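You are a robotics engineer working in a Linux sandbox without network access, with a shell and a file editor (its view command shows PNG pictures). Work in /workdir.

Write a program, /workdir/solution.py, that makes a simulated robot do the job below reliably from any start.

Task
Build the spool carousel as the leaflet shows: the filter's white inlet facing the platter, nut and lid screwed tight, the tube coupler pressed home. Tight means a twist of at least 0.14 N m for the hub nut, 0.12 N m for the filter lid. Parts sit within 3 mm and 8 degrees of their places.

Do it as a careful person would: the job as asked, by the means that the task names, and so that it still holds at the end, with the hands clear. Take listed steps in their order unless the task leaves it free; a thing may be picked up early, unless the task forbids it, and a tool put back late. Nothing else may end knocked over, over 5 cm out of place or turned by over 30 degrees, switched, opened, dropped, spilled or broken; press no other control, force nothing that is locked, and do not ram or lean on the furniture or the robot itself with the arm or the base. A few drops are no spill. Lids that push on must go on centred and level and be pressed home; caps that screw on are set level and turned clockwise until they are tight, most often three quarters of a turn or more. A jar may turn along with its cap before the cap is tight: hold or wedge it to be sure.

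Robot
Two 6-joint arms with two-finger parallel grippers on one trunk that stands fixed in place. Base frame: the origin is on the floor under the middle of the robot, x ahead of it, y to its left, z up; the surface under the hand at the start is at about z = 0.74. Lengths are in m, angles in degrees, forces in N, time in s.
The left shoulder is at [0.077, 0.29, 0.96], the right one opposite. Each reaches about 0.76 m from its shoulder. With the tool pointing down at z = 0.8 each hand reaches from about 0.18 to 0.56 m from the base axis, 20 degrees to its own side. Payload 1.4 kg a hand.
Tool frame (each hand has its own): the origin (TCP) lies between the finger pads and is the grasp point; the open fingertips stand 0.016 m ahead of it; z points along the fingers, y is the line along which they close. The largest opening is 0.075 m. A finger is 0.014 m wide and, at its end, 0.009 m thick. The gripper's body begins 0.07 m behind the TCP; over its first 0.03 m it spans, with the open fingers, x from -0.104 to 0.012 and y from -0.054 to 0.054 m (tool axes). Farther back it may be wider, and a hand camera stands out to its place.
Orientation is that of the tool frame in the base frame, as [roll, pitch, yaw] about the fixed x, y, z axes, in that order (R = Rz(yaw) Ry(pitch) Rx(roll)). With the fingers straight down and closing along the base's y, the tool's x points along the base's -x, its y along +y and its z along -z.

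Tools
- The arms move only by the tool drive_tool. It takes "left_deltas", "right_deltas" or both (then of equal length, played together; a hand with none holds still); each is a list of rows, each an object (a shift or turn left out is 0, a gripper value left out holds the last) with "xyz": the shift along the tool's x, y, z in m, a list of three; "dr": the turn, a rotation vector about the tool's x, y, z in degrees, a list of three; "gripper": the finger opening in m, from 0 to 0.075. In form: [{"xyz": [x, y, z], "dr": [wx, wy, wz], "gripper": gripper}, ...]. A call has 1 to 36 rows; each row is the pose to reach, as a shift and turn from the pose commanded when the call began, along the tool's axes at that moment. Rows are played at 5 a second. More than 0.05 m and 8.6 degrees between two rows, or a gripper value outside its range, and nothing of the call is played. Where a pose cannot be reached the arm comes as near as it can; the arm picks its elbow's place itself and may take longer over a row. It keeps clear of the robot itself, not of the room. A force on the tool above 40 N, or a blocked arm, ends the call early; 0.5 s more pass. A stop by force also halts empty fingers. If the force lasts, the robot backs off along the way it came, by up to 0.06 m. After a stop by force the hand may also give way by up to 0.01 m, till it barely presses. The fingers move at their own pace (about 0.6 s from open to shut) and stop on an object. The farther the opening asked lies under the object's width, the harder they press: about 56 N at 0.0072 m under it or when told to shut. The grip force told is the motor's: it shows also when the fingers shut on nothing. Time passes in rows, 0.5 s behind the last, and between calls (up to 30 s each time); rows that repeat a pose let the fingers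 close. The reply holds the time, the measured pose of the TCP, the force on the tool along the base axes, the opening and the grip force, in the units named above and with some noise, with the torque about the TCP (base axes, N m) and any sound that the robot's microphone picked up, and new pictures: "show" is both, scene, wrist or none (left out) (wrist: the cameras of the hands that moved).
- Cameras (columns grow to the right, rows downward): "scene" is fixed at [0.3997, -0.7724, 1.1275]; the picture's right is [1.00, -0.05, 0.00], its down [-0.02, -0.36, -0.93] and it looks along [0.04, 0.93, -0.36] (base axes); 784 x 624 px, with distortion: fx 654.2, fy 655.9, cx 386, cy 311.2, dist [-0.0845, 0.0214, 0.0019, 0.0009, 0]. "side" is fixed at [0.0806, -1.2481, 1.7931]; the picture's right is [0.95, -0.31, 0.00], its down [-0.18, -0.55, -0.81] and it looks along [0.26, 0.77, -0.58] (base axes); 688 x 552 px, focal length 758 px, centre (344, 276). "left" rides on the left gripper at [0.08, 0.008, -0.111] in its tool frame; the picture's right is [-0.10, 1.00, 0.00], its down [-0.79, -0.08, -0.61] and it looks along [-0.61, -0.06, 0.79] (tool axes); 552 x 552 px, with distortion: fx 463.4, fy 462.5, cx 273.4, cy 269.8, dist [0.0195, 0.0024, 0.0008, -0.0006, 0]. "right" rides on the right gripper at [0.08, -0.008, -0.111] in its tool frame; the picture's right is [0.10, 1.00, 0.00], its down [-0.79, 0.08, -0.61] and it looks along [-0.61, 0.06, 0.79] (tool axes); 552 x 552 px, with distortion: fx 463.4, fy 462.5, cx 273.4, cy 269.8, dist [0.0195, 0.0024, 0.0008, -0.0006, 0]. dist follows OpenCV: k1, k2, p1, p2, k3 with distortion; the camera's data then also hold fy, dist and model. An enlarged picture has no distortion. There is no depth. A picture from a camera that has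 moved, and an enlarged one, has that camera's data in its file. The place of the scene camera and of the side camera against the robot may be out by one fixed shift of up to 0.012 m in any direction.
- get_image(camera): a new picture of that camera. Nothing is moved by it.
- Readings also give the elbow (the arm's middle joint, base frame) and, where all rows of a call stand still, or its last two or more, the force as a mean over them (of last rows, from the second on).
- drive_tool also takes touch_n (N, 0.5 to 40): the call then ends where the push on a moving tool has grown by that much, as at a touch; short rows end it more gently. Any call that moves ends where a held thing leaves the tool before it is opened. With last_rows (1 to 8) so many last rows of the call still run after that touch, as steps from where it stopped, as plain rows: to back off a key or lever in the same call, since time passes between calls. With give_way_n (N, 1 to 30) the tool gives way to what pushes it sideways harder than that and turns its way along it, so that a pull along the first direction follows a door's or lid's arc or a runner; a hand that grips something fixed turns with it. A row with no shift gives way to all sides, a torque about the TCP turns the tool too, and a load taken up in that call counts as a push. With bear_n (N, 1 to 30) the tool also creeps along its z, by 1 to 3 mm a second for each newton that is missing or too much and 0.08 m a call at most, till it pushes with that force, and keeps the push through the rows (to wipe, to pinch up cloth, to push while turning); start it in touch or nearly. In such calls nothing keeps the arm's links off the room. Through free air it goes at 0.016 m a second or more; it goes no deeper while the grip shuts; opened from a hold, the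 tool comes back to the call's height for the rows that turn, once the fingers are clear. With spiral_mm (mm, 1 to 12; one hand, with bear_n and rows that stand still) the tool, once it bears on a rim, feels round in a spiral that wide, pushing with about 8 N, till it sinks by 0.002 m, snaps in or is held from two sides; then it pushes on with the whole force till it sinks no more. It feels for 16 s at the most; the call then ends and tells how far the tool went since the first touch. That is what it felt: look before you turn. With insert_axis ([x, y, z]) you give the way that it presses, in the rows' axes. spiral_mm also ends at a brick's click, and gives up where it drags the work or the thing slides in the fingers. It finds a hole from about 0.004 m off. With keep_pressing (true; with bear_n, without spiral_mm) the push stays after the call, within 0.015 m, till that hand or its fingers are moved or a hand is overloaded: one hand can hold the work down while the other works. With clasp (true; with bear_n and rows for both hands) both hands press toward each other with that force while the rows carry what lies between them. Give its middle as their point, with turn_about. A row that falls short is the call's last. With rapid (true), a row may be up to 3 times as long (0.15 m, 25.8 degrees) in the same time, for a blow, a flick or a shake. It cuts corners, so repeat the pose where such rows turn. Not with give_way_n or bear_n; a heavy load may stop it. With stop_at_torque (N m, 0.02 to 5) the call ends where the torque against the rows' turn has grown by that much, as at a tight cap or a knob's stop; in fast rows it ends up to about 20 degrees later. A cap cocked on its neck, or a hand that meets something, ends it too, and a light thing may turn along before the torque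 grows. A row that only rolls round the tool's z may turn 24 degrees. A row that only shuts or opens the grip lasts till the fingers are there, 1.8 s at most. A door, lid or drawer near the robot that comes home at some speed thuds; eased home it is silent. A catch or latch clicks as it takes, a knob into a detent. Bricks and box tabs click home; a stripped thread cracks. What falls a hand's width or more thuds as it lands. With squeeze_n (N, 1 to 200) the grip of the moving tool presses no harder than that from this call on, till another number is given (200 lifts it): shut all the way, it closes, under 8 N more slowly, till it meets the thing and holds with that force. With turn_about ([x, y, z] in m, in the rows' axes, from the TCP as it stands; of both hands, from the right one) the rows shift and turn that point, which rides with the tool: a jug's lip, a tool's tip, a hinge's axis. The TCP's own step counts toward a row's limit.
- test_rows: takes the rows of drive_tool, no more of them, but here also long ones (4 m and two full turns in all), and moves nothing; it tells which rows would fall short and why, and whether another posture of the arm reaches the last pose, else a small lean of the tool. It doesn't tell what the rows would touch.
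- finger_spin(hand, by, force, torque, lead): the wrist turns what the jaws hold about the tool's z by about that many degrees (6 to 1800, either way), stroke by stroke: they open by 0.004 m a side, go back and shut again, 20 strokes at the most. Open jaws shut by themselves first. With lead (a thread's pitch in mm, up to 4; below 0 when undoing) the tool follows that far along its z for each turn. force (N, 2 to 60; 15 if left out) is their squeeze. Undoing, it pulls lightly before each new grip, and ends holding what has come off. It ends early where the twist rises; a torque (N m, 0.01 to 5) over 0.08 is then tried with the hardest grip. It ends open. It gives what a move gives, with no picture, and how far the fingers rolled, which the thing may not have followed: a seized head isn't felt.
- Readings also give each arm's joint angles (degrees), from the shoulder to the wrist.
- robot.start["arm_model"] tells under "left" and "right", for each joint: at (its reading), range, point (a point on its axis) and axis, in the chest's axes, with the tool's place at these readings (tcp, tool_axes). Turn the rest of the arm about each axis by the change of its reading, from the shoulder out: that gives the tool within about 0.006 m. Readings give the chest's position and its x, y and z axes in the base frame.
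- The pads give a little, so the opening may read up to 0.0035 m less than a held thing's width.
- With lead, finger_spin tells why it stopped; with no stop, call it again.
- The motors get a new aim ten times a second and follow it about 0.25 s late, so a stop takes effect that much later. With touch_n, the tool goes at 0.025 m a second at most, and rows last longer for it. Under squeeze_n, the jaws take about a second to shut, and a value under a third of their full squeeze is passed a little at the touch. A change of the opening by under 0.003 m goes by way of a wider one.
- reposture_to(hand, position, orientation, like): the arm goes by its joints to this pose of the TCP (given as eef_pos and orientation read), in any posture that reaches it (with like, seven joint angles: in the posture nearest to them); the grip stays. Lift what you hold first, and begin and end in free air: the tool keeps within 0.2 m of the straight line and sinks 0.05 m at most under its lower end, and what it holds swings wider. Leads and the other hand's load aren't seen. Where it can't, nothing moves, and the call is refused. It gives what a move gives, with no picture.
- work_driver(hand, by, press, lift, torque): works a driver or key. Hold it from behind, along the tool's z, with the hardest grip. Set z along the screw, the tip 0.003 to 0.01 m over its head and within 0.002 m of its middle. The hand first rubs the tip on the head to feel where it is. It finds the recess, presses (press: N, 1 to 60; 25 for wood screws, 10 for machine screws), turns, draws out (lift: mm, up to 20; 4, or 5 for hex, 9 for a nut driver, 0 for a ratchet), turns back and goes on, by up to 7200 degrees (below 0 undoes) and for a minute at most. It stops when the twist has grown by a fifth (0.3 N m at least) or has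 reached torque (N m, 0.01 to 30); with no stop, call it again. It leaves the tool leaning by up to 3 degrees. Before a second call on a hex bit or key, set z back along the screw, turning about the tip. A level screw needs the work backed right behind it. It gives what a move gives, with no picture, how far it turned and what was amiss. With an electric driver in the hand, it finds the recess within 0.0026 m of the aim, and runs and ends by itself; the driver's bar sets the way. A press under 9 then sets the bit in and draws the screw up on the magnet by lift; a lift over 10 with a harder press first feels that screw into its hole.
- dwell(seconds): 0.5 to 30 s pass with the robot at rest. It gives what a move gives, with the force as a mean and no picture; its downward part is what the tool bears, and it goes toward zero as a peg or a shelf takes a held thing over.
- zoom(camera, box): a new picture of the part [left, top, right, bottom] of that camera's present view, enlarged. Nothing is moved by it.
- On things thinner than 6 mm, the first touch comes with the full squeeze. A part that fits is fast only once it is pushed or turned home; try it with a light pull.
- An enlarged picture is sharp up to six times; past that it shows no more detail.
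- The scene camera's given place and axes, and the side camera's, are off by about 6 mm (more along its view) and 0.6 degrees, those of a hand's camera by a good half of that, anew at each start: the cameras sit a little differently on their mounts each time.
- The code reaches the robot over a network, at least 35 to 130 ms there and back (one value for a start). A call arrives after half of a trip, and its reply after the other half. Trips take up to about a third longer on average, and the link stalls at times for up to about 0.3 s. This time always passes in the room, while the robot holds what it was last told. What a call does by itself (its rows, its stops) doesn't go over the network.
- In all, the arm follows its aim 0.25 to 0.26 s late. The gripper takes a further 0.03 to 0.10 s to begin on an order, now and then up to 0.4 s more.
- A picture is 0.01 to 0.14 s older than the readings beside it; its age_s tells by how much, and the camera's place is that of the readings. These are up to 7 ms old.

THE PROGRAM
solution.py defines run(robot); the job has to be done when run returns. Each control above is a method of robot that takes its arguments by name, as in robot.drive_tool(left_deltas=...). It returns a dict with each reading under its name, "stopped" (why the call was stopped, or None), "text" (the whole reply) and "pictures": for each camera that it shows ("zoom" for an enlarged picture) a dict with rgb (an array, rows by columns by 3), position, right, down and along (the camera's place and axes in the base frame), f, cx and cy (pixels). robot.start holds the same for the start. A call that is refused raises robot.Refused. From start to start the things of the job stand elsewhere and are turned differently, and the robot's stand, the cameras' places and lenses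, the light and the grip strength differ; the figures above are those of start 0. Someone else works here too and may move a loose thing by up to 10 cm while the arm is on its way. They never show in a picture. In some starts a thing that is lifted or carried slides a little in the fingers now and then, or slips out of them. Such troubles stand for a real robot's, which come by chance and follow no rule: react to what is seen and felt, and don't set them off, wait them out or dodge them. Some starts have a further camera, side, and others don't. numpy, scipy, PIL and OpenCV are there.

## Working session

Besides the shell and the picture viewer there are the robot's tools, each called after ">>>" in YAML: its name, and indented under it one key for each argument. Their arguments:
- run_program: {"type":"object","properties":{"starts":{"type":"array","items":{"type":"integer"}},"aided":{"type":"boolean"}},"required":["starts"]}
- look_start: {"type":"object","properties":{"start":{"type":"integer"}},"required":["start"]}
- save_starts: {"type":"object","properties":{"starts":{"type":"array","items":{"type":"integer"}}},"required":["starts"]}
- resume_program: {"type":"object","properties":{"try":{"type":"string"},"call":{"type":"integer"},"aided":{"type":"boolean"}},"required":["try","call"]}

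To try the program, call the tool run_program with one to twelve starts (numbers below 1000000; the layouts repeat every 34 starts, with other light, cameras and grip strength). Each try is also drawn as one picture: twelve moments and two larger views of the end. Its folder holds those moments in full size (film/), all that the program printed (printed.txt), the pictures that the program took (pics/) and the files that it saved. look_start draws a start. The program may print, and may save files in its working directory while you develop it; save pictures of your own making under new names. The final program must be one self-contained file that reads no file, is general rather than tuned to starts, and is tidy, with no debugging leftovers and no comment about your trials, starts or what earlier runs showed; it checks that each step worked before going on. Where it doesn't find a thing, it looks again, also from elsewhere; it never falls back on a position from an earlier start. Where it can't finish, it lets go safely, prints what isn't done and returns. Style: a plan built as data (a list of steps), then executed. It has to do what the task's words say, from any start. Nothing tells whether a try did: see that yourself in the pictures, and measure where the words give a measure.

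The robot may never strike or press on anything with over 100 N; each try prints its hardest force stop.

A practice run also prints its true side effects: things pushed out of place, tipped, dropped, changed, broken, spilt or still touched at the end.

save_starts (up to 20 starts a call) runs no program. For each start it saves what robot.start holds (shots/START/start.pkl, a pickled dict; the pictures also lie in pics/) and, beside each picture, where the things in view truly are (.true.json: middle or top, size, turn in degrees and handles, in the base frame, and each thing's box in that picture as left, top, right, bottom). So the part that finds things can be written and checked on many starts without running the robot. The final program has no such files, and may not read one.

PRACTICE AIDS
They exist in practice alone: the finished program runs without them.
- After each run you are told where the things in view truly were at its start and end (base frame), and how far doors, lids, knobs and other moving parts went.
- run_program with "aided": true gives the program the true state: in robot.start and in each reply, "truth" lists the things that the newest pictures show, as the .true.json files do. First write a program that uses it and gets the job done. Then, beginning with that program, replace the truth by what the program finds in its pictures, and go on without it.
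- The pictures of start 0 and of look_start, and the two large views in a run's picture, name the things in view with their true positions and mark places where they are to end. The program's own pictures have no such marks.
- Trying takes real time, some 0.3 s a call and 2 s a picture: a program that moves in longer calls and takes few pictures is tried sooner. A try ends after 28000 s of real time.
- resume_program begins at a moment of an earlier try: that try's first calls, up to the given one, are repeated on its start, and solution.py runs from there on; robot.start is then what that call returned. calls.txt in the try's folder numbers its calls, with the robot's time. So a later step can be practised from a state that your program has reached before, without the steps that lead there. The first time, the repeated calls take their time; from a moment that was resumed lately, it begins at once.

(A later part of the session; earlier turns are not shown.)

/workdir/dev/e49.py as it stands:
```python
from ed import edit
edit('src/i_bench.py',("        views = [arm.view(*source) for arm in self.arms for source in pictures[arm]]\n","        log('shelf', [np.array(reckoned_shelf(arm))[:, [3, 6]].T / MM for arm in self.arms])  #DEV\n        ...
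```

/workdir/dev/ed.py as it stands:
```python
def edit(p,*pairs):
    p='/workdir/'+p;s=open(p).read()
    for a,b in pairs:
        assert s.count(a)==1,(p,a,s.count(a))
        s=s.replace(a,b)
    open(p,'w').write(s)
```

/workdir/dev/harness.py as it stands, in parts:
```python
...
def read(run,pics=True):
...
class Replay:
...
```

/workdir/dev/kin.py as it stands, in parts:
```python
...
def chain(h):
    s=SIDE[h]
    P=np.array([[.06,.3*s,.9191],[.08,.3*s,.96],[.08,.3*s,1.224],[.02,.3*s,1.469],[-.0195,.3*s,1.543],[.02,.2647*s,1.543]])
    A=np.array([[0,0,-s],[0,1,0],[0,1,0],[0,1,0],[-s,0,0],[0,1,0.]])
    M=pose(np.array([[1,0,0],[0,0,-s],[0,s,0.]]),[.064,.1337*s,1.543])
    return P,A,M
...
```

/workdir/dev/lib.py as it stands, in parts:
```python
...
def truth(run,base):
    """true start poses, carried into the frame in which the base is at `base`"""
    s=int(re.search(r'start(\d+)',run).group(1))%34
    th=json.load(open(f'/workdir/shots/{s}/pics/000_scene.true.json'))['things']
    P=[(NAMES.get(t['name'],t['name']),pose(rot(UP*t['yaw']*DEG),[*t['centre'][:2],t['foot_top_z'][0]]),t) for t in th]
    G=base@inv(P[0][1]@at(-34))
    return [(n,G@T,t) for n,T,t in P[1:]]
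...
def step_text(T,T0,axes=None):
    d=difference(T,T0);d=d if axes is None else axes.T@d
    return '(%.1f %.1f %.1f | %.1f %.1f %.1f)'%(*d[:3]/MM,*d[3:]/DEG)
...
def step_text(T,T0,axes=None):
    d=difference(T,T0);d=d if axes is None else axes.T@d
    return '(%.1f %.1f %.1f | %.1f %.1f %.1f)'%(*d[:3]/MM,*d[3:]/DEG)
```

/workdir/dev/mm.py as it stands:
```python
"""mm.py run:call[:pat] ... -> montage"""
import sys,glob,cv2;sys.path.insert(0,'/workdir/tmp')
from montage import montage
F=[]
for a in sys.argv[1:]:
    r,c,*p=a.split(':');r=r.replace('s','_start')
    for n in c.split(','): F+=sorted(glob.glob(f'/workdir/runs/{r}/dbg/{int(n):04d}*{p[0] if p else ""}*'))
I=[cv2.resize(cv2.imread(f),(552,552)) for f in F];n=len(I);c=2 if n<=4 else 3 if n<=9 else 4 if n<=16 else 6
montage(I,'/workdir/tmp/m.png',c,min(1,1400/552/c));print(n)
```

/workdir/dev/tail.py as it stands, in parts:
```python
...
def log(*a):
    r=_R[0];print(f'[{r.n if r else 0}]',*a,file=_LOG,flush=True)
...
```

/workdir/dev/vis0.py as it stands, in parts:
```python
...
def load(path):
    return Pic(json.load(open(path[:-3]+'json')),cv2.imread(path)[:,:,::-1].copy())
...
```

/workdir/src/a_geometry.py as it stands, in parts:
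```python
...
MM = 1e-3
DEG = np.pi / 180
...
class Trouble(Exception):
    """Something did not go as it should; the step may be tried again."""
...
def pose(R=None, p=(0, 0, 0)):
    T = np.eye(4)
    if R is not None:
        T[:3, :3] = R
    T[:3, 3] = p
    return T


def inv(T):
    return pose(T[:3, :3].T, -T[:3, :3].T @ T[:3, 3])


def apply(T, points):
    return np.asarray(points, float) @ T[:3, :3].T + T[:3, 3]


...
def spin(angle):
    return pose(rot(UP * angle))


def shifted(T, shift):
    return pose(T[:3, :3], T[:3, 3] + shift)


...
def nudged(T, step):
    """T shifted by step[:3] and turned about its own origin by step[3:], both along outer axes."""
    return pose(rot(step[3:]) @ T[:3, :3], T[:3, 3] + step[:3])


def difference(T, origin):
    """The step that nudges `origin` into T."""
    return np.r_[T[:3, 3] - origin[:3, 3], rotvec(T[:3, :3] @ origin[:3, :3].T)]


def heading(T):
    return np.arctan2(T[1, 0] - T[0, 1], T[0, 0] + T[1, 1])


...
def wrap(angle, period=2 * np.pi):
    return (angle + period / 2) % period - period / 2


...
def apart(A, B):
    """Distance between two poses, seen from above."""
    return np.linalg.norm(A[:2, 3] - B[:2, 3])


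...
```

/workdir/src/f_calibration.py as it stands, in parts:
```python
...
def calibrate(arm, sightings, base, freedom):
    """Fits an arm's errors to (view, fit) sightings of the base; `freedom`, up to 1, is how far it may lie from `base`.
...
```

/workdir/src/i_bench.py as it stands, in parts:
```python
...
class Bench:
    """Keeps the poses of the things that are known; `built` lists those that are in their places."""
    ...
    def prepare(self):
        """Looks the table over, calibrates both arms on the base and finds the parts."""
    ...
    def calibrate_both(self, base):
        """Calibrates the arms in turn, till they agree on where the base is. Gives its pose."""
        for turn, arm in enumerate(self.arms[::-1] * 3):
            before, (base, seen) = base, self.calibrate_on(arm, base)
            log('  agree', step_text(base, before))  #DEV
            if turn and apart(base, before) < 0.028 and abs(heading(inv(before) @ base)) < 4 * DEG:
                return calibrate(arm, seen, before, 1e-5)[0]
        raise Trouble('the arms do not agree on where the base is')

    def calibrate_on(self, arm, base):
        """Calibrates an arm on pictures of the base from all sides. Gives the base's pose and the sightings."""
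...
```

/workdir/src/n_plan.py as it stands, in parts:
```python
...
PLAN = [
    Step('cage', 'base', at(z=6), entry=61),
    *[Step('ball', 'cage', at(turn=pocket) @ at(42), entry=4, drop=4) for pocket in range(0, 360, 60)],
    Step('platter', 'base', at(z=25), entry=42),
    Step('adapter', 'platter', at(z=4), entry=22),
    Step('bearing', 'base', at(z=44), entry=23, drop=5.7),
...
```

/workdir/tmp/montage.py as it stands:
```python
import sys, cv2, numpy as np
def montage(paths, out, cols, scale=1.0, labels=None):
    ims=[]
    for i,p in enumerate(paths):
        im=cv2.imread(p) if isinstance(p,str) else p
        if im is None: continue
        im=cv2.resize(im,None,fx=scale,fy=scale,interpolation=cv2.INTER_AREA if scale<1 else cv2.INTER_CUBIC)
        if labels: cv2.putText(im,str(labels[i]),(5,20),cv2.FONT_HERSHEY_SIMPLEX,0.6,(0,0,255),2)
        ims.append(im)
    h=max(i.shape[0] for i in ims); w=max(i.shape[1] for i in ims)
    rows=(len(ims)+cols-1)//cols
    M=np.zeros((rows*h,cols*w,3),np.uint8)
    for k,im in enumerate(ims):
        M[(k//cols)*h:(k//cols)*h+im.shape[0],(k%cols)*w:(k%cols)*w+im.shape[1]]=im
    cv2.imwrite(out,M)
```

```bash
cd /workdir; sed -n '/STEP felt/,/STEP lid/p' runs/030_start24/log.txt | cut -c1-130 | head -60; grep -h "found felt" runs/030_start24/log.txt; python3 dev/mm.py 030s24:512,513,514,520,521,522,523,562,563,564,565,566; ls runs/030_start24/dbg | awk -F_ '$1>=510 && $1<=570' | tr '\n' ' '
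```

```text
[507] STEP felt t 1007.8
[507] felt left 4.41 at 529 88 767 yaw -21 pitch 20 
[511]   measure felt 0.29 0.99 55 (0.1 -0.1 -0.1 | -0.2 0.1 3.4)
[511]   measure felt 0.36 0.99 52 (0.0 -0.1 0.1 | -0.1 0.0 2.5)
[511]   measure felt 0.59 0.98 52 (9.1 -2.4 10.0 | -119.1 14.7 118.8)
[511]   grasp 11.23 at 520 91 760 yaw -15 pitch 25
[514]   measure felt 0.40 0.97 50 (-1.0 -0.2 -0.2 | -0.0 -0.0 -1.1)
[514]   measure felt 0.25 0.98 48 (-9.8 1.8 -10.0 | 118.9 -14.3 -118.6)
[514]   measure felt 0.22 0.97 50 (-13.0 -6.0 0.0 | 0.0 0.0 -91.7)
[514]   grasp inf at 522 89 739 yaw -196 pitch -170
[514] TROUBLE there is no room to take the felt
[516] STEP felt t 1029.7
[518]   measure felt 0.61 0.99 55 (0.1 0.1 -0.0 | -0.0 -0.0 -0.5)
[518]   measure felt 0.35 0.98 56 (-8.9 3.1 -9.8 | 118.9 -25.2 -121.0)
[518]   measure felt 0.60 0.99 54 (-0.8 -0.9 0.4 | 0.0 0.0 -5.9)
[518] felt left 8.17 at 524 89 760 yaw -18 pitch 15 VIA [ 0.36 -0.11]
[520]   measure felt 0.48 0.99 53 (0.1 -0.1 0.1 | -0.0 -0.0 -0.7)
[520]   measure felt 0.30 0.99 56 (-8.6 3.3 -9.8 | 117.1 -18.0 -116.7)
[520]   measure felt 0.58 0.99 54 (0.2 -0.1 0.1 | 0.0 0.0 -0.6)
[520]   grasp 4.55 at 523 89 760 yaw -19 pitch 15
[523]   measure felt 0.59 0.99 53 (-0.8 -0.3 0.1 | -0.0 -0.0 -1.4)
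[523]   measure felt 0.37 0.99 52 (-9.1 3.2 -9.9 | 116.1 -15.8 -114.8)
[523]   measure felt 0.32 0.96 55 (-12.0 -5.6 -0.0 | -0.3 -0.1 -84.3)
[523]   grasp inf at 523 89 739 yaw -200 pitch -170
[523] TROUBLE there is no room to take the felt
[525] STEP felt t 1050.7
[527]   measure felt 0.58 0.99 54 (-0.2 0.0 0.2 | -0.0 -0.0 -0.4)
[527]   measure felt 0.34 0.99 58 (-8.2 3.8 -10.1 | 114.7 -23.6 -114.9)
[527]   measure felt 0.57 0.99 54 (-0.1 -0.0 0.2 | 0.0 0.0 -0.4)
[527] felt left 10.12 at 524 91 761 yaw -23 pitch 15 VIA [ 0.28 -0.11]
[529]   measure felt 0.56 0.98 54 (-0.1 0.3 0.3 | 0.0 0.1 1.2)
[529]   measure felt 0.34 0.97 55 (-8.4 3.9 -10.0 | 113.7 -19.0 -112.0)
[529]   measure felt 0.48 0.99 55 (-0.3 -1.4 -0.2 | 0.0 0.0 -6.4)
[529]   grasp inf at 523 89 740 yaw -202 pitch -170
[529] TROUBLE there is no room to take the felt
[531] STEP felt t 1066.2
[533]   measure felt 0.58 0.99 57 (0.2 0.1 -0.0 | -0.0 -0.0 -0.2)
[533]   measure felt 0.31 0.98 57 (-8.2 2.7 -10.5 | 117.2 -15.7 -116.6)
[533]   measure felt 0.63 0.99 55 (-0.1 -1.2 -0.3 | 0.0 0.0 -5.6)
[533] felt left 10.32 at 523 89 761 yaw -18 pitch 15 VIA [ 0.36 -0.11]
[535]   measure felt 0.57 0.99 52 (-0.1 -0.3 0.1 | -0.0 -0.0 -1.7)
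[535]   measure felt 0.35 0.99 54 (-8.3 2.7 -10.5 | 118.2 -17.7 -118.2)
[535]   measure felt 0.51 0.98 51 (0.6 1.1 -0.3 | 0.0 0.0 5.7)
[535]   grasp 10.76 at 522 90 761 yaw -19 pitch 15
[538]   measure felt 0.57 0.99 53 (-0.0 0.1 -0.1 | -0.0 -0.0 -1.4)
[538]   measure felt 0.39 0.98 54 (-8.3 3.2 -10.5 | 117.3 -19.3 -117.4)
[538]   measure felt 0.34 0.95 55 (-11.0 -5.6 -0.9 | -0.3 -0.2 -84.3)
[538]   grasp inf at 523 90 740 yaw -200 pitch -170
[538] TROUBLE there is no room to take the felt
[540] STEP felt t 1084.4
[542]   measure felt 0.60 0.99 57 (0.2 0.1 0.0 | -0.0 -0.1 0.1)
[542]   measure felt 0.33 0.99 56 (-8.0 2.6 -10.6 | 117.6 -19.6 -117.7)
[542]   measure felt 0.61 0.99 55 (0.1 -1.3 -0.4 | 0.0 0.1 -5.3)
[542] felt left 11.56 at 520 92 760 yaw -18 pitch 30 VIA [ 0.43 -0.14]
[544]   measure felt 0.39 0.98 52 (-0.7 0.5 -0.0 | 0.0 0.0 1.0)
[544]   measure felt 0.27 0.78 45 (-17.6 -3.2 -0.6 | 0.1 0.0 -91.9)
[544]   grasp 14.20 at 521 92 761 yaw -18 pitch 20
[547]   measure felt 0.47 0.98 52 (-0.6 -0.2 0.1 | -0.0 -0.0 -1.0)
[547]   measure felt 0.29 0.98 52 (-7.8 2.5 -10.6 | 118.3 -20.0 -118.5)
[547]   measure felt 0.27 0.78 45 (-18.0 -3.2 -0.6 | 0.1 0.0 -94.7)
[41] found felt 0.49 [532.5   84.39 740.  ] 
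14
0511_139_felt.jpg 0511_140_felt.jpg 0511_141_felt.jpg 0514_142_felt.jpg 0514_143_felt.jpg 0514_144_felt.jpg 0518_145_felt.jpg 0518_146_felt.jpg 0518_147_felt.jpg 0520_148_felt.jpg 0520_149_felt.jpg 0520_150_felt.jpg 0523_151_felt.jpg 0523_152_felt.jpg 0523_153_felt.jpg 0527_154_felt.jpg 0527_155_felt.jpg 0527_156_felt.jpg 0529_157_felt.jpg 0529_158_felt.jpg 0529_159_felt.jpg 0533_160_felt.jpg 0533_161_felt.jpg 0533_162_felt.jpg 0535_163_felt.jpg 0535_164_felt.jpg 0535_165_felt.jpg 0538_166_felt.jpg 0538_167_felt.jpg 0538_168_felt.jpg 0542_169_felt.jpg 0542_170_felt.jpg 0542_171_felt.jpg 0544_172_felt.jpg 0544_173_felt.jpg 0547_174_felt.jpg 0547_175_felt.jpg 0547_176_felt.jpg 0551_177_felt.jpg 0551_178_felt.jpg 0551_179_felt.jpg 0553_180_felt.jpg 0553_181_felt.jpg 0553_182_felt.jpg 0556_183_felt.jpg 0556_184_felt.jpg 0556_185_felt.jpg 0560_186_felt.jpg 0560_187_felt.jpg 0560_188_felt.jpg 0562_189_felt.jpg 0562_190_felt.jpg 0562_191_felt.jpg 0565_192_felt.jpg 0565_193_felt.jpg 
```

```bash
cd /workdir; export OMP_NUM_THREADS=1; sed -n '/STEP felt/,/STEP lid/p' runs/030_start24/log.txt | cut -c1-130 | tail -n +75 | grep -v "  close\|  base" | head -60;  python3 dev/mm.py 030s24:511,518,544; grep "found tray" runs/030_start24/log.txt
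```

```text
[556]   grasp inf at 523 89 740 yaw -201 pitch -170
[556] TROUBLE there is no room to take the felt
[558] STEP felt t 1125.2
[560]   measure felt 0.62 0.99 54 (0.2 0.1 -0.0 | -0.0 -0.1 0.2)
[560]   measure felt 0.33 0.98 57 (-8.1 2.7 -10.7 | 118.3 -24.3 -119.6)
[560]   measure felt 0.61 0.99 54 (0.1 -1.3 -0.5 | 0.1 0.2 -5.3)
[560] felt left 13.48 at 523 91 761 yaw -19 pitch 15 VIA [ 0.28 -0.11]
[562]   measure felt 0.54 0.98 54 (0.1 0.3 -0.1 | -0.0 -0.0 1.3)
[562]   measure felt 0.37 0.98 54 (-8.0 3.3 -10.8 | 116.6 -18.3 -115.5)
[562]   measure felt 0.49 0.99 53 (0.0 -1.5 -0.7 | 0.1 0.2 -6.3)
[562]   grasp 18.02 at 522 91 761 yaw -18 pitch 15
[565]   measure felt 0.52 0.98 53 (-0.0 -0.3 -0.1 | -0.0 -0.0 -0.8)
[565]   measure felt 0.53 0.99 54 (-0.3 -2.1 -0.6 | 0.1 0.2 -8.4)
[565]   grasp 18.39 at 522 91 761 yaw -19 pitch 15
[569]   down [ 0.85 -0.    1.16] q3 55
[570]   shut 19.2 20.6 [ 3.1  -1.07  4.43]
[574]   down [0.61 0.07 1.55] q3 55
[575]   shut 19.1 20.8 [ 2.57 -0.89  3.05]
[576]   put 0.88 at 285 -93 786 yaw -109 pitch 16
[578]   held 0.37 30 (0.4 -0.1 -0.1 | 0.0 -0.2 -1.2)
[578]   slid 0.55 42 (-1.7 -0.7 1.4 | -0.2 2.2 0.2)
[582] felt right 4.72 at 276 -112 760 yaw 71 pitch 30 
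[586]   measure felt 0.62 0.95 62 (0.2 -0.4 0.1 | 0.1 -0.0 1.6)
[586]   measure felt 1.00 0.99 60 (2.2 10.4 -10.3 | 59.4 -75.7 -60.7)
[586]   measure felt 0.59 0.99 62 (-1.0 0.5 -0.5 | 0.4 -0.1 -5.9)
[586]   grasp 2.96 at 281 -95 767 yaw -41 pitch -5
[589]   measure felt 1.00 0.99 62 (-0.7 -1.4 -0.5 | 0.0 -0.3 -0.3)
[589]   grasp 2.92 at 281 -96 766 yaw -41 pitch -5
[590]   down [ 0.18 -0.45  0.94] q3 123
[591]   shut 18.7 21.4 [-0.35 -0.72  1.49]
[592]   put 0.58 at 295 -21 900 yaw -260 pitch -5
[594]   held 1.00 34 (-0.8 0.6 0.2 | 0.6 1.0 -0.1)
[594]   measure housing 0.85 0.99 154 (0.2 0.4 -0.3 | 0.1 0.1 -0.3)
[595]   settled [-0.09  0.1  25.12]
[597]   held 0.94 34 (-0.8 0.4 0.1 | 0.2 0.5 0.0)
[597]   measure housing 0.92 0.97 141 (-0.2 0.3 -0.1 | 0.1 -0.1 1.2)
[597]   before [-0.3   0.08 25.72] q3 86
[598]   sunk to 14: [-0.29 -1.36 14.25] [0.1 0.7 1.3] 
[599]   sunk to 12: [-0.46 -1.28 11.43] [-2.  -4.1  0.1] 
[602]   measure felt 0.93 0.97 27 (0.5 0.1 -1.0 | -0.7 0.2 -1.8)
[602] STEP lid t 1217.8
8
[41] found tray 0.52 [471.73  64.76 740.  ] 
```

View /workdir/tmp/m.png

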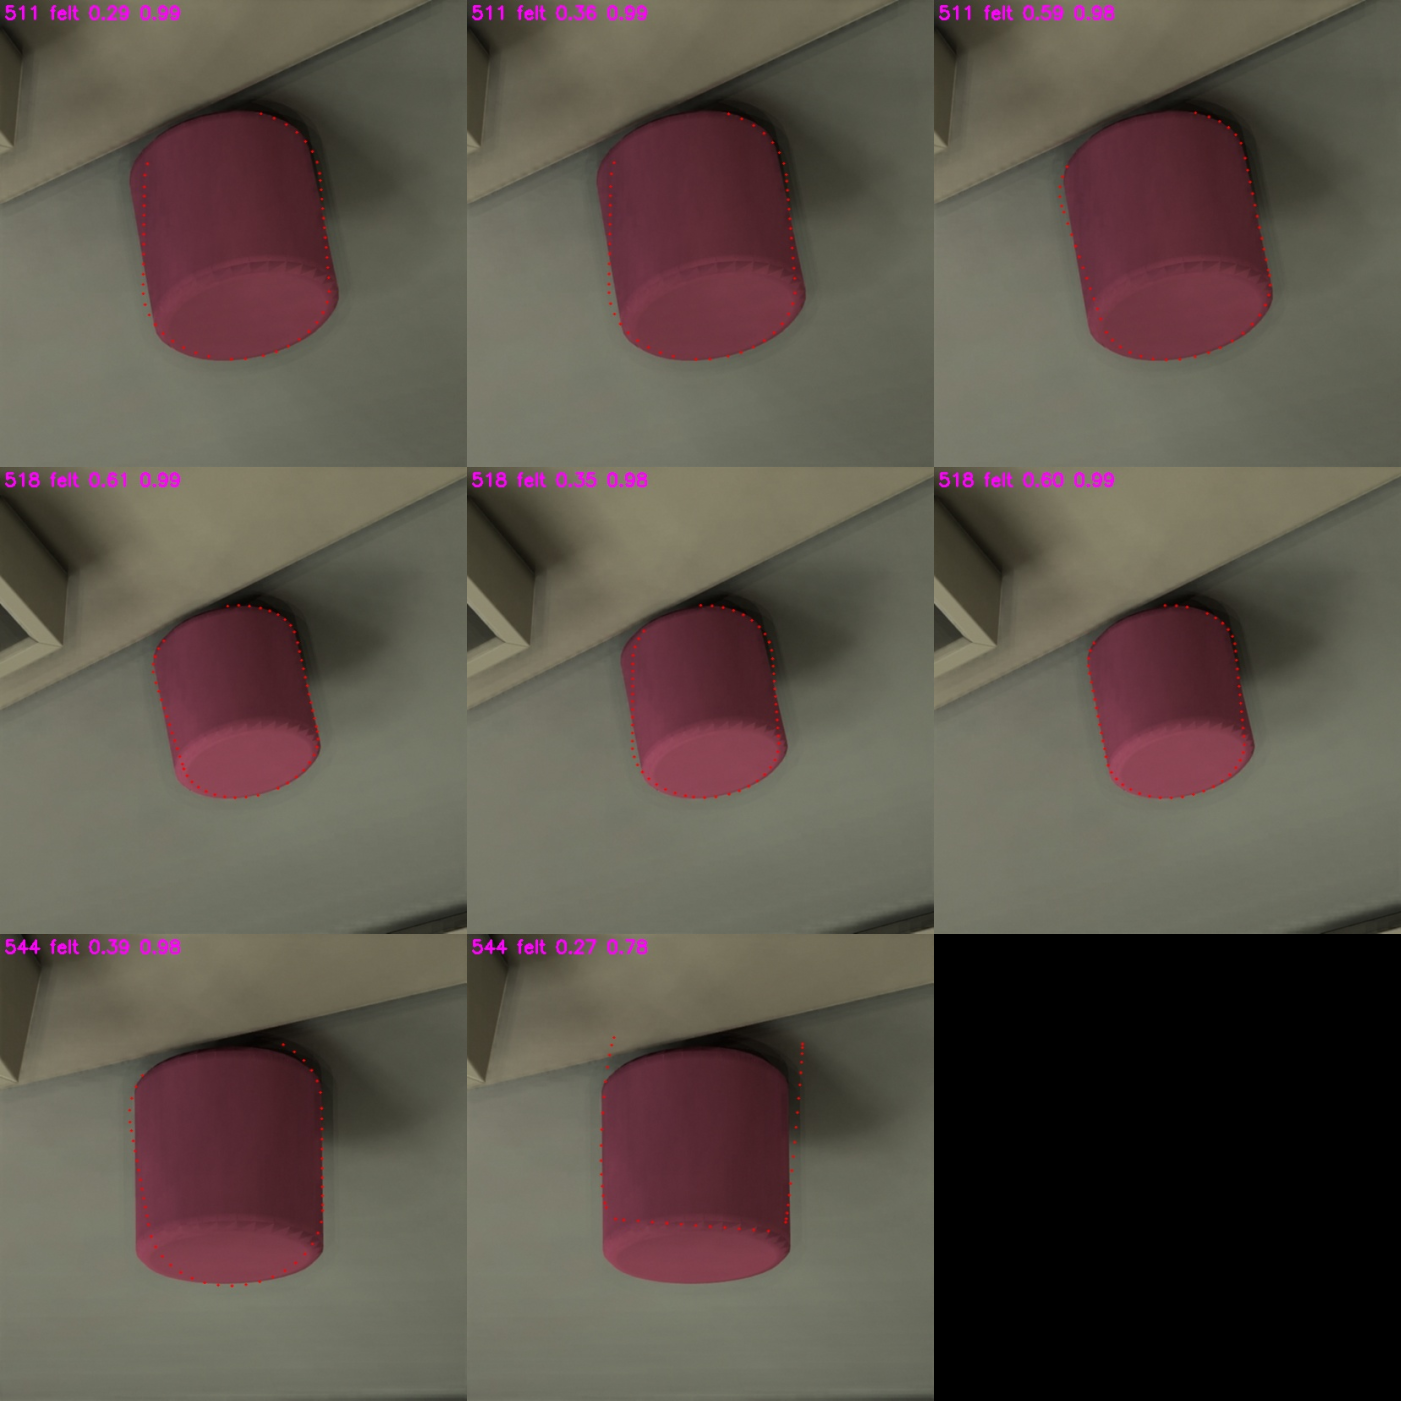

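```bash
cd /workdir; export OMP_NUM_THREADS=1; python3 - <<'E'
import json,collections,glob,re
import numpy as np
Z=collections.defaultdict(list)
for s in range(34):
    for t in json.load(open(f'shots/{s}/pics/000_scene.true.json'))['things']:
        Z[t['name']].append((tuple(np.round(np.array(t['foot_top_z'])*1000).astype(int).tolist()),s))
for n,l in Z.items():
    c=collections.defaultdict(list)
    for z,s in l:c[z].append(s)
    print(n,{z:(v if len(v)<6 else len(v)) for z,v in c.items()})
A=[]
for f in sorted(glob.glob('runs/0[23]*_start*/log.txt')):
    l=[x for x in open(f) if 'agree (' in x][1:]
    if l:
        v=[[float(a) for a in re.findall(r'-?\d+\.\d',x.split('agree')[1])] for x in l]
        A.append((f.split('/')[1],len(v),v[-1][0],v[-1][1],v[-1][5]))
print([a for a in A if a[1]>1]);A=np.array([a[2:] for a in A]);print(len(A),A.std(0),abs(A).max(0));print(A[np.argsort(A[:,0])].T.round(0))
E
```

```text
carousel base {(740, 807): 34}
ball cage {(740, 757): 34}
steel ball {(736, 763): [0], (740, 759): 187, (746, 765): 10, (744, 767): [13], (739, 772): [13], (735, 764): [21], (742, 769): [28, 33]}
spool platter {(740, 766): 34}
ball bearing {(756, 763): 34}
hub adapter {(740, 762): 34}
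brass washer {(756, 758): 34}
filter post {(746, 826): 34}
filter housing {(740, 778): 34}
felt wiper {(740, 759): 29, (737, 764): [7], (739, 761): [16], (736, 764): [19], (738, 766): [24], (746, 765): [32]}
hub nut {(740, 752): 34}
filter lid {(740, 753): [24]}
[('030_start32', 5, -33.3, -1.2, 1.0)]
24 [12.95557313  4.9670564   0.66957698] [33.3 10.3  1.1]
[[-33. -25. -22. -21. -19. -16. -12. -11. -10.  -8.  -7.  -4.  -4.  -2.
   -1.   1.   2.   3.   4.   5.  11.  13.  16.  17.]
 [ -1.  -3.  -8.  -8.   1.  -2.   1.   5.  -4.  -5.  10.   6.  -5.   2.
   -0.   4.   3.   8.  -1.   2.  -7.  -8.  -3.  -2.]
 [  1.  -0.  -1.  -1.   0.   0.   1.   0.  -1.  -1.   1.   1.  -1.   0.
    0.   1.   1.   1.   0.  -0.  -0.  -0.  -0.  -0.]]
```

```bash
cd /workdir; grep -n "found ball" runs/030_start2/log.txt; sed -n '/STEP ball/,/STEP platter/p' runs/030_start2/log.txt | grep -B4 -A3 TROUBLE | cut -c1-140; echo; grep -n "found ball" runs/030_start1/log.txt;  sed -n '/STEP ball/,/STEP platter/p' runs/030_start1/log.txt | grep -B4 -A3 TROUBLE | cut -c1-140; sed -n '/STEP housing/,/STEP felt/p' runs/030_start27/log.txt | head -32| cut -c1-140
```

```text
21:[41] found ball 0.97 [496.89 261.47 740.  ] 
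22:[41] found ball 0.96 [625.   -46.24 740.  ] 
23:[41] found ball 0.95 [ 617.57 -157.06  740.  ] 
24:[41] found ball 0.95 [613.75  18.75 740.  ] 
25:[41] found ball 0.95 [ 449.89 -113.28  740.  ] 
26:[41] found ball 0.89 [ 340.32 -203.26  740.  ] 
174:[249] found ball 0.9 [613.75  18.75 740.  ] 
178:[327] found ball 0.9 [613.75  18.75 740.  ] 
182:[405] found ball 0.89 [613.75  18.75 740.  ] 
[168]   measure cage 0.76 0.99 759 (-0.3 -0.2 0.0 | -0.0 0.0 0.2)
[169]   measure ball 0.73 0.83 40 (1.2 0.7 -0.0 | 0.0 -0.3 -0.0)
[169] STEP ball t 358.1
[173]   measure ball 0.35 0.45 40 (-3.8 6.1 0.0 | -0.0 -0.0 -0.0)
[234] TROUBLE the ball was not where it had been seen
[236] STEP ball t 522.3
[249] found ball 0.9 [613.75  18.75 740.  ] 
[251]   measure ball 0.33 0.55 40 (-2.8 3.9 0.0 | 0.0 0.0 0.0)
[312] TROUBLE the ball was not where it had been seen
[314] STEP ball t 709.4
[327] found ball 0.9 [613.75  18.75 740.  ] 
[329]   measure ball 0.35 0.46 40 (-2.4 5.4 -0.0 | 0.0 0.0 -0.0)
[390] TROUBLE the ball was not where it had been seen
[392] STEP ball t 897.5
[405] found ball 0.89 [613.75  18.75 740.  ] 
[407]   measure ball 0.43 0.76 40 (0.1 4.0 -0.1 | 0.0 -0.0 7.0)
--
[432]   slid 0.90 29 (3.6 -1.0 -6.2 | -0.2 2.6 -2.5)
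[432]   base 0.80 118 (-0.6 -1.0 -0.8 | -0.3 0.2 0.1) z -0.0
[432]   close 0.80 213 (0.0 0.1 0.1 | 0.0 -0.0 0.0)
[433]   measure cage 0.80 0.99 560 (0.1 -0.0 0.0 | -0.1 -0.1 -0.0)
[435] TROUBLE the left arm was stopped: stopped in row 9 (left hand): the held thing left the tool; the commanded pose is now the measured o
[438]   base 0.86 112 (0.6 -0.1 0.1 | 0.1 -0.2 0.1) z 0.2
[439]   measure cage 0.79 0.96 587 (0.3 -0.2 0.0 | -0.1 -0.1 0.1)
[440]   measure ball 0.79 1.00 35 (-0.6 1.2 -0.0 | 0.1 0.4 -5.6)

21:[41] found ball 0.97 [443.62 380.23 740.  ] 
22:[41] found ball 0.95 [307.5 172.5 740. ] 
23:[41] found ball 0.95 [608.75   6.25 740.  ] 
24:[41] found ball 0.95 [607.5   56.22 740.  ] 
25:[41] found ball 0.93 [ 576.43 -193.05  740.  ] 
26:[41] found ball 0.9 [161.95  43.31 740.  ] 
191:[207] found ball 0.74 [188.68 -19.95 740.  ] 
196:[224] found ball 0.9 [ 470.64 -232.42  740.  ] 
[198]   measure ball 0.60 1.00 40 (0.1 1.1 0.0 | 0.1 0.0 -0.5)
[198] STEP ball t 449.9
[202]   measure ball 0.12 0.09 40 (-1.4 6.0 -0.0 | 0.0 0.0 -0.0)
[207] found ball 0.74 [188.68 -19.95 740.  ] 
[207] TROUBLE the ball was not where it had been seen
[209] STEP ball t 485.1
[209] ball left 6.45 at 192 -20 760 yaw 0 pitch -20 
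[211]   measure ball 0.11 0.25 40 (-5.4 1.4 0.0 | 0.0 0.0 -0.0)
[224] found ball 0.9 [ 470.64 -232.42  740.  ] 
[224] TROUBLE the ball was not where it had been seen
[226] STEP ball t 539.0
[226] ball right 2.47 at 471 -232 760 yaw 10 pitch -0 
[228]   measure ball 0.73 1.00 40 (1.0 2.3 -0.3 | 0.0 -0.0 11.0)
[518] STEP housing t 978.9
[518] housing right 3.19 at 187 -391 773 yaw 5 pitch -15 
[520]   measure housing 0.97 0.98 118 (0.3 -1.0 -1.0 | 0.6 0.0 -170.6)
[520]   grasp inf at 186 -389 772 yaw 54 pitch -20
[520] TROUBLE there is no room to take the housing
[522] STEP housing t 989.5
[524]   measure housing 0.85 0.98 191 (0.3 0.6 -0.5 | 0.1 -0.0 -3.5)
[524]   measure housing 0.93 0.98 188 (0.1 0.5 -0.3 | -0.9 -0.1 170.4)
[524]   measure housing 0.23 0.83 174 (16.1 -16.2 17.0 | -91.6 80.4 120.6)
[524]   measure housing 0.17 0.82 180 (-14.3 19.2 16.9 | 87.9 -81.5 119.4)
[524] housing right 3.26 at 188 -392 772 yaw 5 pitch -15 
[526]   measure housing 0.95 0.97 129 (-1.2 0.1 -0.1 | -0.1 -0.2 -0.0)
[526]   grasp 3.28 at 186 -392 772 yaw 5 pitch -15
[529]   measure housing 0.00 0.00 0 (0.0 0.0 0.0 | 0.0 0.0 0.0)
[532] found housing 0.69 [ 184.23 -393.54  740.  ] 
[532] TROUBLE the housing was not where it had been seen
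[534] STEP housing t 1018.4
[534] housing right 5.68 at 187 -393 773 yaw 15 pitch -15 
[536]   measure housing 0.98 0.98 132 (0.5 0.7 -0.9 | -0.3 -0.1 176.9)
[536]   grasp inf at 186 -390 772 yaw 39 pitch -20
[536] TROUBLE there is no room to take the housing
[538] STEP housing t 1025.5
[540]   measure housing 0.92 0.95 189 (0.1 0.3 -0.6 | 0.8 0.4 -177.4)
[540] housing right 4.26 at 188 -391 772 yaw 25 pitch -20 VIA [ 0.38 -0.24]
[542]   measure housing 0.97 0.95 209 (0.1 0.1 0.1 | -0.1 0.2 0.0)
[542]   grasp 5.74 at 187 -391 772 yaw 15 pitch -20
[545]   measure housing 0.97 0.97 134 (0.9 -0.7 0.2 | -0.2 -0.4 0.3)
[545]   grasp 5.65 at 188 -392 772 yaw 15 pitch -20
[546]   down [ 0.73 -0.08 -0.72] q3 139
[547]   shut 31.2 21.5 [ 0.73 -0.08 -0.72]
[548]   put 0.13 at 384 -239 793 yaw 15 pitch -20
[550]   held 0.91 184 (0.4 -0.2 0.6 | -0.0 -0.0 -0.1)
```

```bash
cd /workdir; export OMP_NUM_THREADS=1; python3 dev/mm.py 030s2:173,251,407,409,411,413:ball 030s1:202,211:ball 030s27:520,526,529,536:housing; sed -n 184,215p runs/030_start2/log.txt | cut -c1-140
```

```text
9
[407] post left 7.62 at 555 23 821 yaw -0 pitch 30 VIA [0.38 0.28]
[409]   measure post 0.65 0.93 81 (2.5 0.4 -0.3 | 0.3 -0.0 -0.6)
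[409]   measure post 0.65 0.93 81 (2.5 0.4 -0.3 | 0.3 -0.0 -0.2)
[409]   grasp 1.68 at 557 23 821 yaw -1 pitch 30
[412]   measure post 0.52 0.89 81 (-3.5 0.6 -0.5 | -0.2 0.2 -0.5)
[412]   measure post 0.53 0.90 81 (-3.7 0.6 -0.2 | -0.2 -0.3 89.5)
[412]   grasp 1.63 at 554 24 820 yaw -2 pitch 30
[414]   down [0.4  0.19 0.53] q3 60
[415]   shut 11.0 21.8 [0.02 0.38 1.25]
[416]   put 0.40 at 375 280 838 yaw 0 pitch 30
[418]   held 0.67 60 (3.3 0.2 0.1 | 0.1 -1.5 -0.6)
[418]   slid 0.90 59 (4.5 0.1 -1.5 | 0.2 0.8 0.2)
[422] ball left 3.95 at 606 27 758 yaw -13 pitch 35 
[424]   measure ball 0.51 0.85 40 (-0.3 5.9 -0.2 | 0.0 0.0 0.0)
[424]   grasp 3.99 at 604 27 758 yaw -10 pitch 35
[427]   measure ball 0.47 0.99 40 (-1.8 -0.9 -0.2 | 0.0 0.0 -0.0)
[427]   grasp 4.04 at 602 26 758 yaw -10 pitch 35
[428]   down [-0.88  0.35 -0.67] q3 57
[429]   shut 17.4 23.0 [-0.56  0.61  0.82]
[430]   put 0.73 at 377 -1 837 yaw -58 pitch 0
[432]   held 0.25 28 (-0.3 -0.4 -0.1 | -0.0 0.0 -0.1)
[432]   slid 0.90 29 (3.6 -1.0 -6.2 | -0.2 2.6 -2.5)
[432]   base 0.80 118 (-0.6 -1.0 -0.8 | -0.3 0.2 0.1) z -0.0
[432]   close 0.80 213 (0.0 0.1 0.1 | 0.0 -0.0 0.0)
[433]   measure cage 0.80 0.99 560 (0.1 -0.0 0.0 | -0.1 -0.1 -0.0)
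[435] TROUBLE the left arm was stopped: stopped in row 9 (left hand): the held thing left the tool; the commanded pose is now the measured o
[438]   base 0.86 112 (0.6 -0.1 0.1 | 0.1 -0.2 0.1) z 0.2
[439]   measure cage 0.79 0.96 587 (0.3 -0.2 0.0 | -0.1 -0.1 0.1)
[440]   measure ball 0.79 1.00 35 (-0.6 1.2 -0.0 | 0.1 0.4 -5.6)
[440] STEP ball t 995.9
[441]   base 0.88 117 (-0.0 -0.1 -0.0 | -0.0 0.0 -0.0) z 0.2
[442]   measure cage 0.76 0.96 581 (-0.0 0.0 0.0 | -0.1 -0.1 0.0)
```

View /workdir/tmp/m.png

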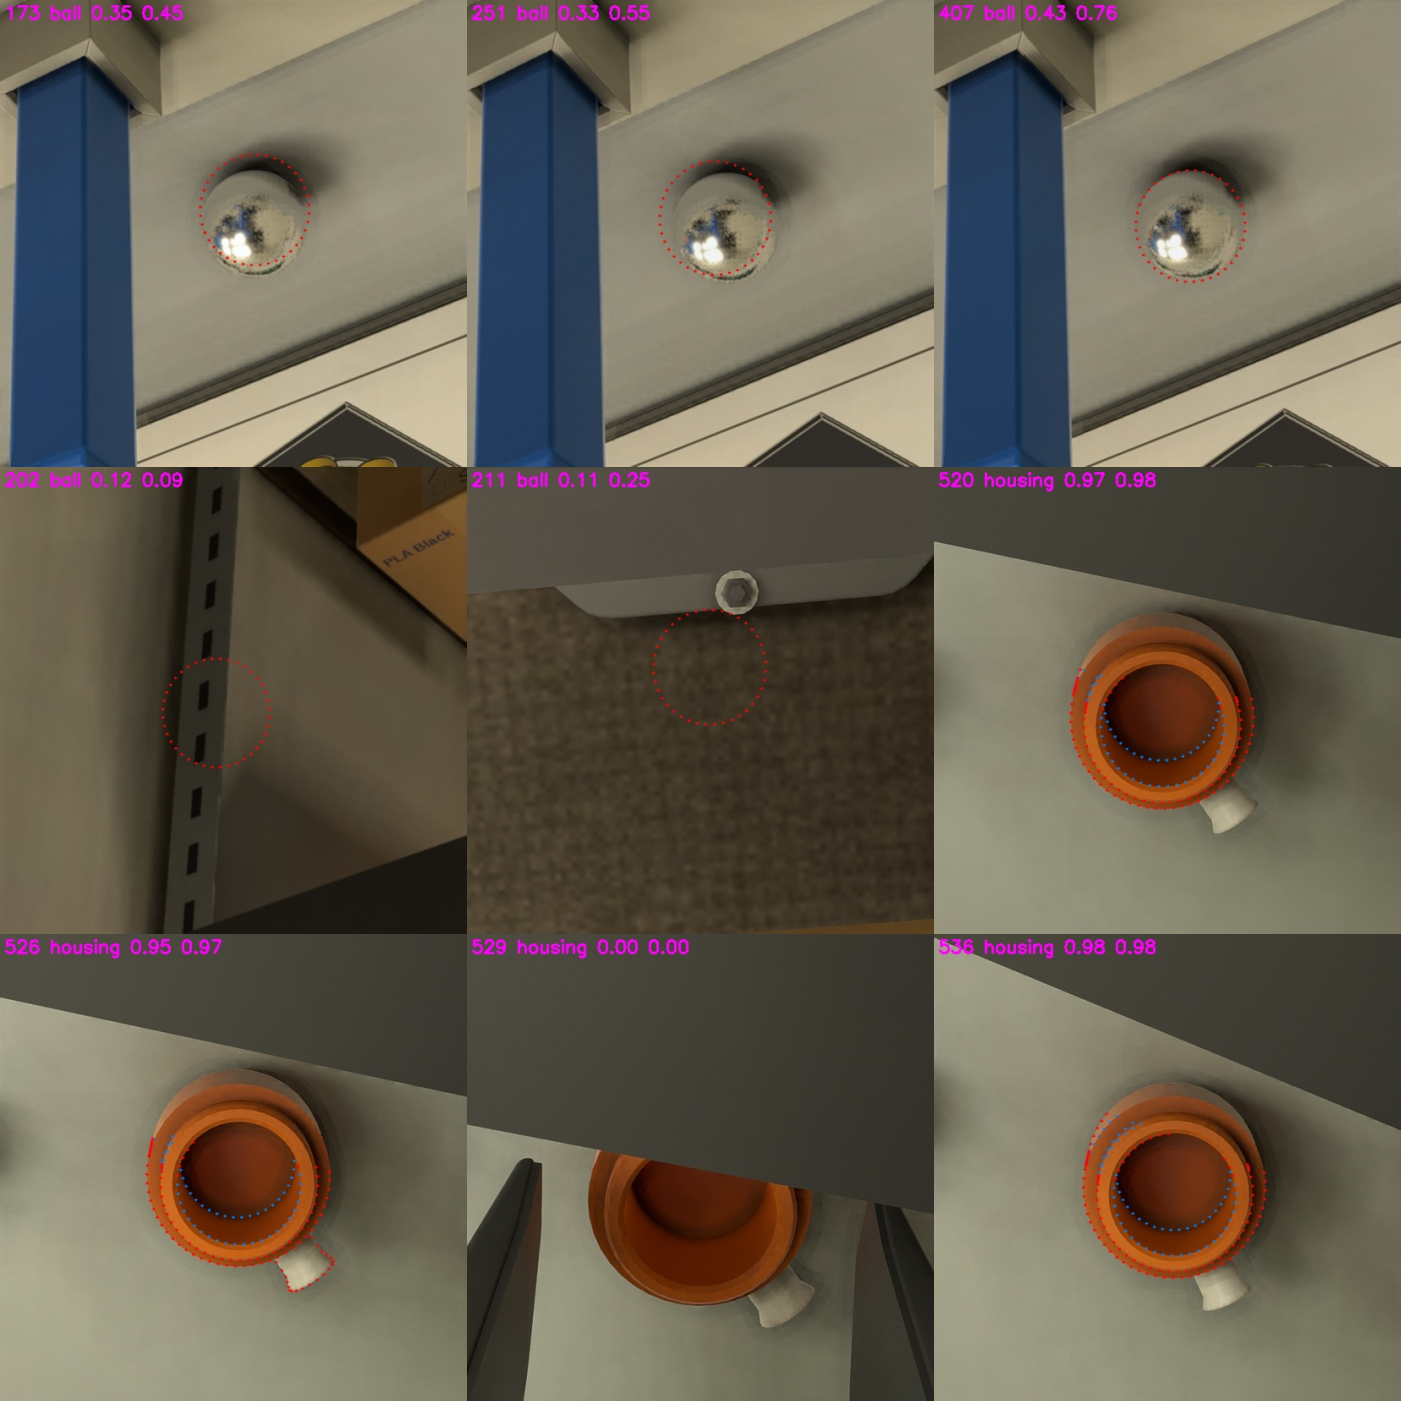

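```bash
cd /workdir; export OMP_NUM_THREADS=1; cat dev/harness.py; grep -n least_squares src/*.py; cat > dev/e50.py <<'E'
from ed import edit
open('/workdir/src/f_calibration.py','a').write('''

def reconcile(bases):
    """The base's pose from those that the arms give it. Alone, neither can tell how its shoulder is turned."""
    def turned(angles):
        return [pose(p=arm.chain.shoulder) @ spin(angle) @ shifted(T, -arm.chain.shoulder) for (arm, T), angle in zip(bases.items(), angles)]

    def misses(angles):
        return np.r_[difference(*turned(angles))[[0, 1, 5]] / [4 * MM, 4 * MM, 0.4 * DEG], angles / (2.5 * DEG)]

    one, other = turned(least_squares(misses, np.zeros(2)).x)
    return nudged(one, difference(other, one) / 2)
''')
edit('src/i_bench.py',
('''        """Calibrates the arms in turn, till they agree on where the base is. Gives its pose."""
        for turn, arm in enumerate(self.arms[::-1] * 3):
            before, (base, seen) = base, self.calibrate_on(arm, base)
            log('  agree', step_text(base, before))  #DEV
            if turn and apart(base, before) < 0.028 and abs(heading(inv(before) @ base)) < 4 * DEG:
                return calibrate(arm, seen, before, 1e-5)[0]
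        raise Trouble('the arms do not agree on where the base is')
''','''        """Calibrates the arms in turn, till it is clear that the base has stayed where it was. Gives its pose."""
        bases, seen = {}, {}
        for arm in self.arms[::-1] * 3:
            base, seen[arm] = self.calibrate_on(arm, base)
            stayed = any(apart(base, T) < (0.008 if other is arm else 0.028) for other, T in bases.items())
            log('  agree', [step_text(base, T) for T in bases.values()])  #DEV
            bases[arm] = base
            if stayed:
                base = reconcile(bases)
                log('  reconciled', apply(base, [0.034, 0, 0]) / MM, heading(base) / DEG, [step_text(base, T) for T in bases.values()])  #DEV
                for each in self.arms:
                    calibrate(each, seen[each], base, 1e-5)
                return base
        raise Trouble('the arms do not agree on where the base is')
'''))
E
PYTHONPATH=dev python3 dev/e50.py; cd dev; cat > an45.py <<'E'
from lib import *
import lib
class Stop(Exception): pass
for run in sys.argv[1:]:
    run=run.replace('s','_start');s=int(run.split('start')[1])%34
    out=[]
    lib.log=lambda *a: out.append(a) if 'reconciled' in a[0] else None
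    R=Replay(run);b=Bench(R,PLAN)
    def stop(*a): raise Stop
    b.take_stock=stop
    try: b.prepare()
    except Stop: pass
    t=json.load(open(f'/workdir/shots/{s}/pics/000_scene.true.json'))['things'][0]
    print(run,'err',out[0][1][:2]-np.array(t['centre'][:2])*1000,round(wrap((out[0][2]-t['yaw'])*DEG)/DEG,1),out[0][3],[ (a.errors[3]/a.UNITS[3])[:3] for a in b.arms],flush=True)
E
(python3 an45.py 030s32 030s27 030s30 030s1 > ../tmp/o1 2>&1 &) ; python3 an45.py 030s2 030s24 030s31 030s33; sleep 10; cat ../tmp/o1
```

```text
"""development-only wrapper: records every call so that a run can be replayed offline"""
import pickle,time,os,json,glob,cv2,numpy as np
class Rec:
    def __init__(s,robot):
        s._r=robot;s.start=robot.start;s.Refused=robot.Refused;s.n=0;s.f=open('rec.pkl','wb');s.k=0;s.real=0;s._dump(('start',{},robot.start))
    def _dump(s,e):
        r=e[2]
        if isinstance(r,dict):
            r=dict(r);r['pictures']={k:dict(p,rgb=cv2.imencode('.png',np.asarray(p['rgb']),[cv2.IMWRITE_PNG_COMPRESSION,1])[1]) for k,p in r.get('pictures',{}).items()}
        if s.f.tell()>30e6: s.k+=1;s.f=open(f'rec{s.k}.pkl','wb')
        pickle.dump((e[0],e[1],r),s.f);s.f.flush()
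    def __getattr__(s,name):
        if name.startswith('_'): raise AttributeError(name)
        def call(**kw):
            t=time.time()
            try: r=getattr(s._r,name)(**kw)
            except s.Refused as e: s._dump((name,kw,str(e)));raise
            s.real+=time.time()-t;s.n+=1;s._dump((name,kw,r));return r
        return call
def read(run,pics=True):
    F=sorted(glob.glob(f'/workdir/runs/{run}/rec*.pkl'));f=open(F.pop(0),'rb')
    while True:
        try: e=pickle.load(f)
        except EOFError:
            if not F: return
            f=open(F.pop(0),'rb');continue
        if isinstance(e[2],dict) and pics:
            for p in e[2]['pictures'].values(): p['rgb']=cv2.imdecode(p['rgb'],1)
        yield e
class End(BaseException): pass
class Replay:
    class Refused(Exception): pass
    def __init__(s,run,upto=10**9,skip=0):
        s.it=read(run);s.start=next(s.it)[2];s.n=0;s.upto=upto;s.real=0
        for _ in range(skip): e=next(s.it);s.n+=1
    def __getattr__(s,name):
        if name.startswith('_'): raise AttributeError(name)
        def call(**kw):
            e=next(s.it,None)
            while e is not None and e[1].get('camera')=='scene': s.n+=1;e=next(s.it,None)
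            if e is None or s.n>=s.upto: raise End('end')
            if e[0]!=name: raise End(f'diverged at {s.n+1}: {name} vs {e[0]}')
            if isinstance(e[2],str): raise s.Refused(e[2])
            s.n+=1;return e[2]
        return call
src/a_geometry.py:16:from scipy.optimize import least_squares
030_start2 err [-3.88  4.44] 1.2 ['(-7.0 7.9 -0.0 | 0.0 -0.0 1.0)', '(3.9 2.8 0.0 | -0.0 0.0 0.9)'] [array([-0.08, -2.03, -0.33]), array([-0.78,  2.07, -2.25])]
030_start24 err [-7.72 -5.93] -1.8 ['(11.6 -7.3 -0.0 | -0.0 0.0 -1.6)', '(-4.2 -4.2 0.0 | 0.0 -0.0 -1.1)'] [array([-0.28,  0.48,  1.53]), array([ 0.52, -0.46,  0.46])]
030_start31 err [-11.93   1.3 ] 0.6 ['(-8.5 5.0 0.0 | 0.0 0.0 1.4)', '(3.7 3.7 -0.0 | -0.0 -0.0 0.8)'] [array([ 0.39,  0.57, -5.65]), array([-0.17, -0.49,  1.79])]
030_start33 err [-4.9  -5.88] -1.2 ['(0.7 1.1 -0.0 | 0.0 -0.0 -0.2)', '(-2.6 -7.2 0.0 | -0.0 0.0 -0.9)'] [array([-0.33, -1.91,  2.67]), array([-0.34,  1.83, -2.75])]
030_start32 err [-8.63  6.39] 1.6 ['(-24.1 13.1 0.0 | 0.0 0.0 3.3)', '(8.8 14.8 -0.0 | -0.0 -0.0 2.4)'] [array([ 1.1 ,  3.37, -3.18]), array([ 0.  , -3.27, -2.32])]
030_start27 err [-8.05 -1.35] -1.0 ['(-2.1 1.5 0.0 | 0.0 0.0 0.4)', '(-3.4 -2.3 -0.0 | -0.0 -0.0 -0.7)'] [array([-0.04, -0.27, -5.46]), array([-0.01,  0.3 , -0.92])]
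030_start30 err [1.01 9.35] 1.9 ['(-14.0 7.7 0.0 | -0.0 0.0 1.7)', '(7.0 15.8 -0.0 | 0.0 -0.0 2.7)'] [array([ 0.66,  1.48, -1.18]), array([-0.35, -1.36,  0.87])]
```

```bash
cd /workdir; export OMP_NUM_THREADS=1; cat > dev/e51.py <<'E'
from ed import edit
s=open('/workdir/src/f_calibration.py').read();open('/workdir/src/f_calibration.py','w').write(s[:s.index('\n\ndef reconcile')])
edit('src/a_geometry.py',("from scipy.optimize import least_squares\n",""))
edit('src/i_bench.py',
('''                base = reconcile(bases)
                log('  reconciled', apply(base, [0.034, 0, 0]) / MM, heading(base) / DEG, [step_text(base, T) for T in bases.values()])  #DEV
                for each in self.arms:
                    calibrate(each, seen[each], base, 1e-5)
''','''                one, other = bases.values()
                base = nudged(one, difference(other, one) / 2)
                log('  reconciled', apply(base, [0.034, 0, 0]) / MM, heading(base) / DEG, [calibrate(a, seen[a], base, f)[1].mean().round(2) for a in self.arms for f in (1, 1e-5)])  #DEV
                for each in self.arms:
                    calibrate(each, seen[each], base, 1e-5)
'''))
E
PYTHONPATH=dev python3 dev/e51.py; tail -3 src/f_calibration.py; cd dev; sed -i 's/^from lib import \*/from lib import *\nif os.environ.get("SP"): Arm.SPREAD[3,:2]=float(os.environ["SP"])*MM/; s/out\[0\]\[3\],\[ (a.errors/np.array(out[0][3]),[ (a.offsets\/DEG).round(1) for a in b.arms],[ (a.errors/' an45.py; (SP=12 python3 an45.py 030s32 030s30 030s24 > ../tmp/o1 2>&1 &) ; python3 an45.py 030s32 030s30 030s24; sleep 5; cat ../tmp/o1
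```

```text
            info, pull = info + weighted @ J, pull + weighted @ miss
        x = x + np.linalg.solve(info, pull)
    return found, np.array(misses)
030_start32 err [-1.07 -5.86] -1.3 [0.84 0.85 0.53 0.54] [array([ 0.3,  0.1, -0.1,  3.2, -2.3,  1.6]), array([ 0.6, -0.1, -1.1, -0.4,  4.1,  5.4])] [array([17.15,  2.6 , -3.28]), array([-12.29,  -3.39,  -2.43])]
030_start30 err [ 3.2  -2.44] -0.3 [0.6 0.6 0.4 0.4] [array([-0.6,  0.3, -0.6,  1.3, -1.9,  3.8]), array([-0.4, -0.6, -0.2, -3.5, -1. , -1. ])] [array([ 8.92,  1.24, -1.17]), array([-13.75,  -1.75,   0.55])]
030_start24 err [-10.61  -0.17] -0.5 [0.61 0.61 0.91 0.91] [array([-0.2,  1.1, -0. , -0.1, -1.1, -0.3]), array([-0.3,  0.5, -0.1,  4.3,  0.1, -2.1])] [array([-8.42,  0.51,  1.54]), array([ 5.87, -0.29,  0.52])]
030_start32 err [-0.95 -5.88] -1.3 [0.84 0.84 0.53 0.53] [array([ 0.4, -0. ,  0. ,  3.2, -2.3,  1.7]), array([ 0.5,  0. , -1.2, -0.4,  4.1,  5.3])] [array([17.95,  2.85, -3.25]), array([-12.92,  -3.25,  -2.3 ])]
030_start30 err [ 3.15 -2.57] -0.3 [0.6 0.6 0.4 0.4] [array([-0.5,  0.2, -0.5,  1.3, -1.9,  3.9]), array([-0.5, -0.5, -0.2, -3.5, -1. , -1.1])] [array([ 9.18,  1.2 , -1.18]), array([-14.67,  -1.45,   0.85])]
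030_start24 err [-10.51   0.01] -0.5 [0.61 0.61 0.91 0.91] [array([-0.3,  1.1, -0.1, -0. , -1.1, -0.4]), array([-0.3,  0.5, -0.1,  4.3,  0.1, -2. ])] [array([-8.62,  0.6 ,  1.53]), array([ 6.21, -0.2 ,  0.47])]
```

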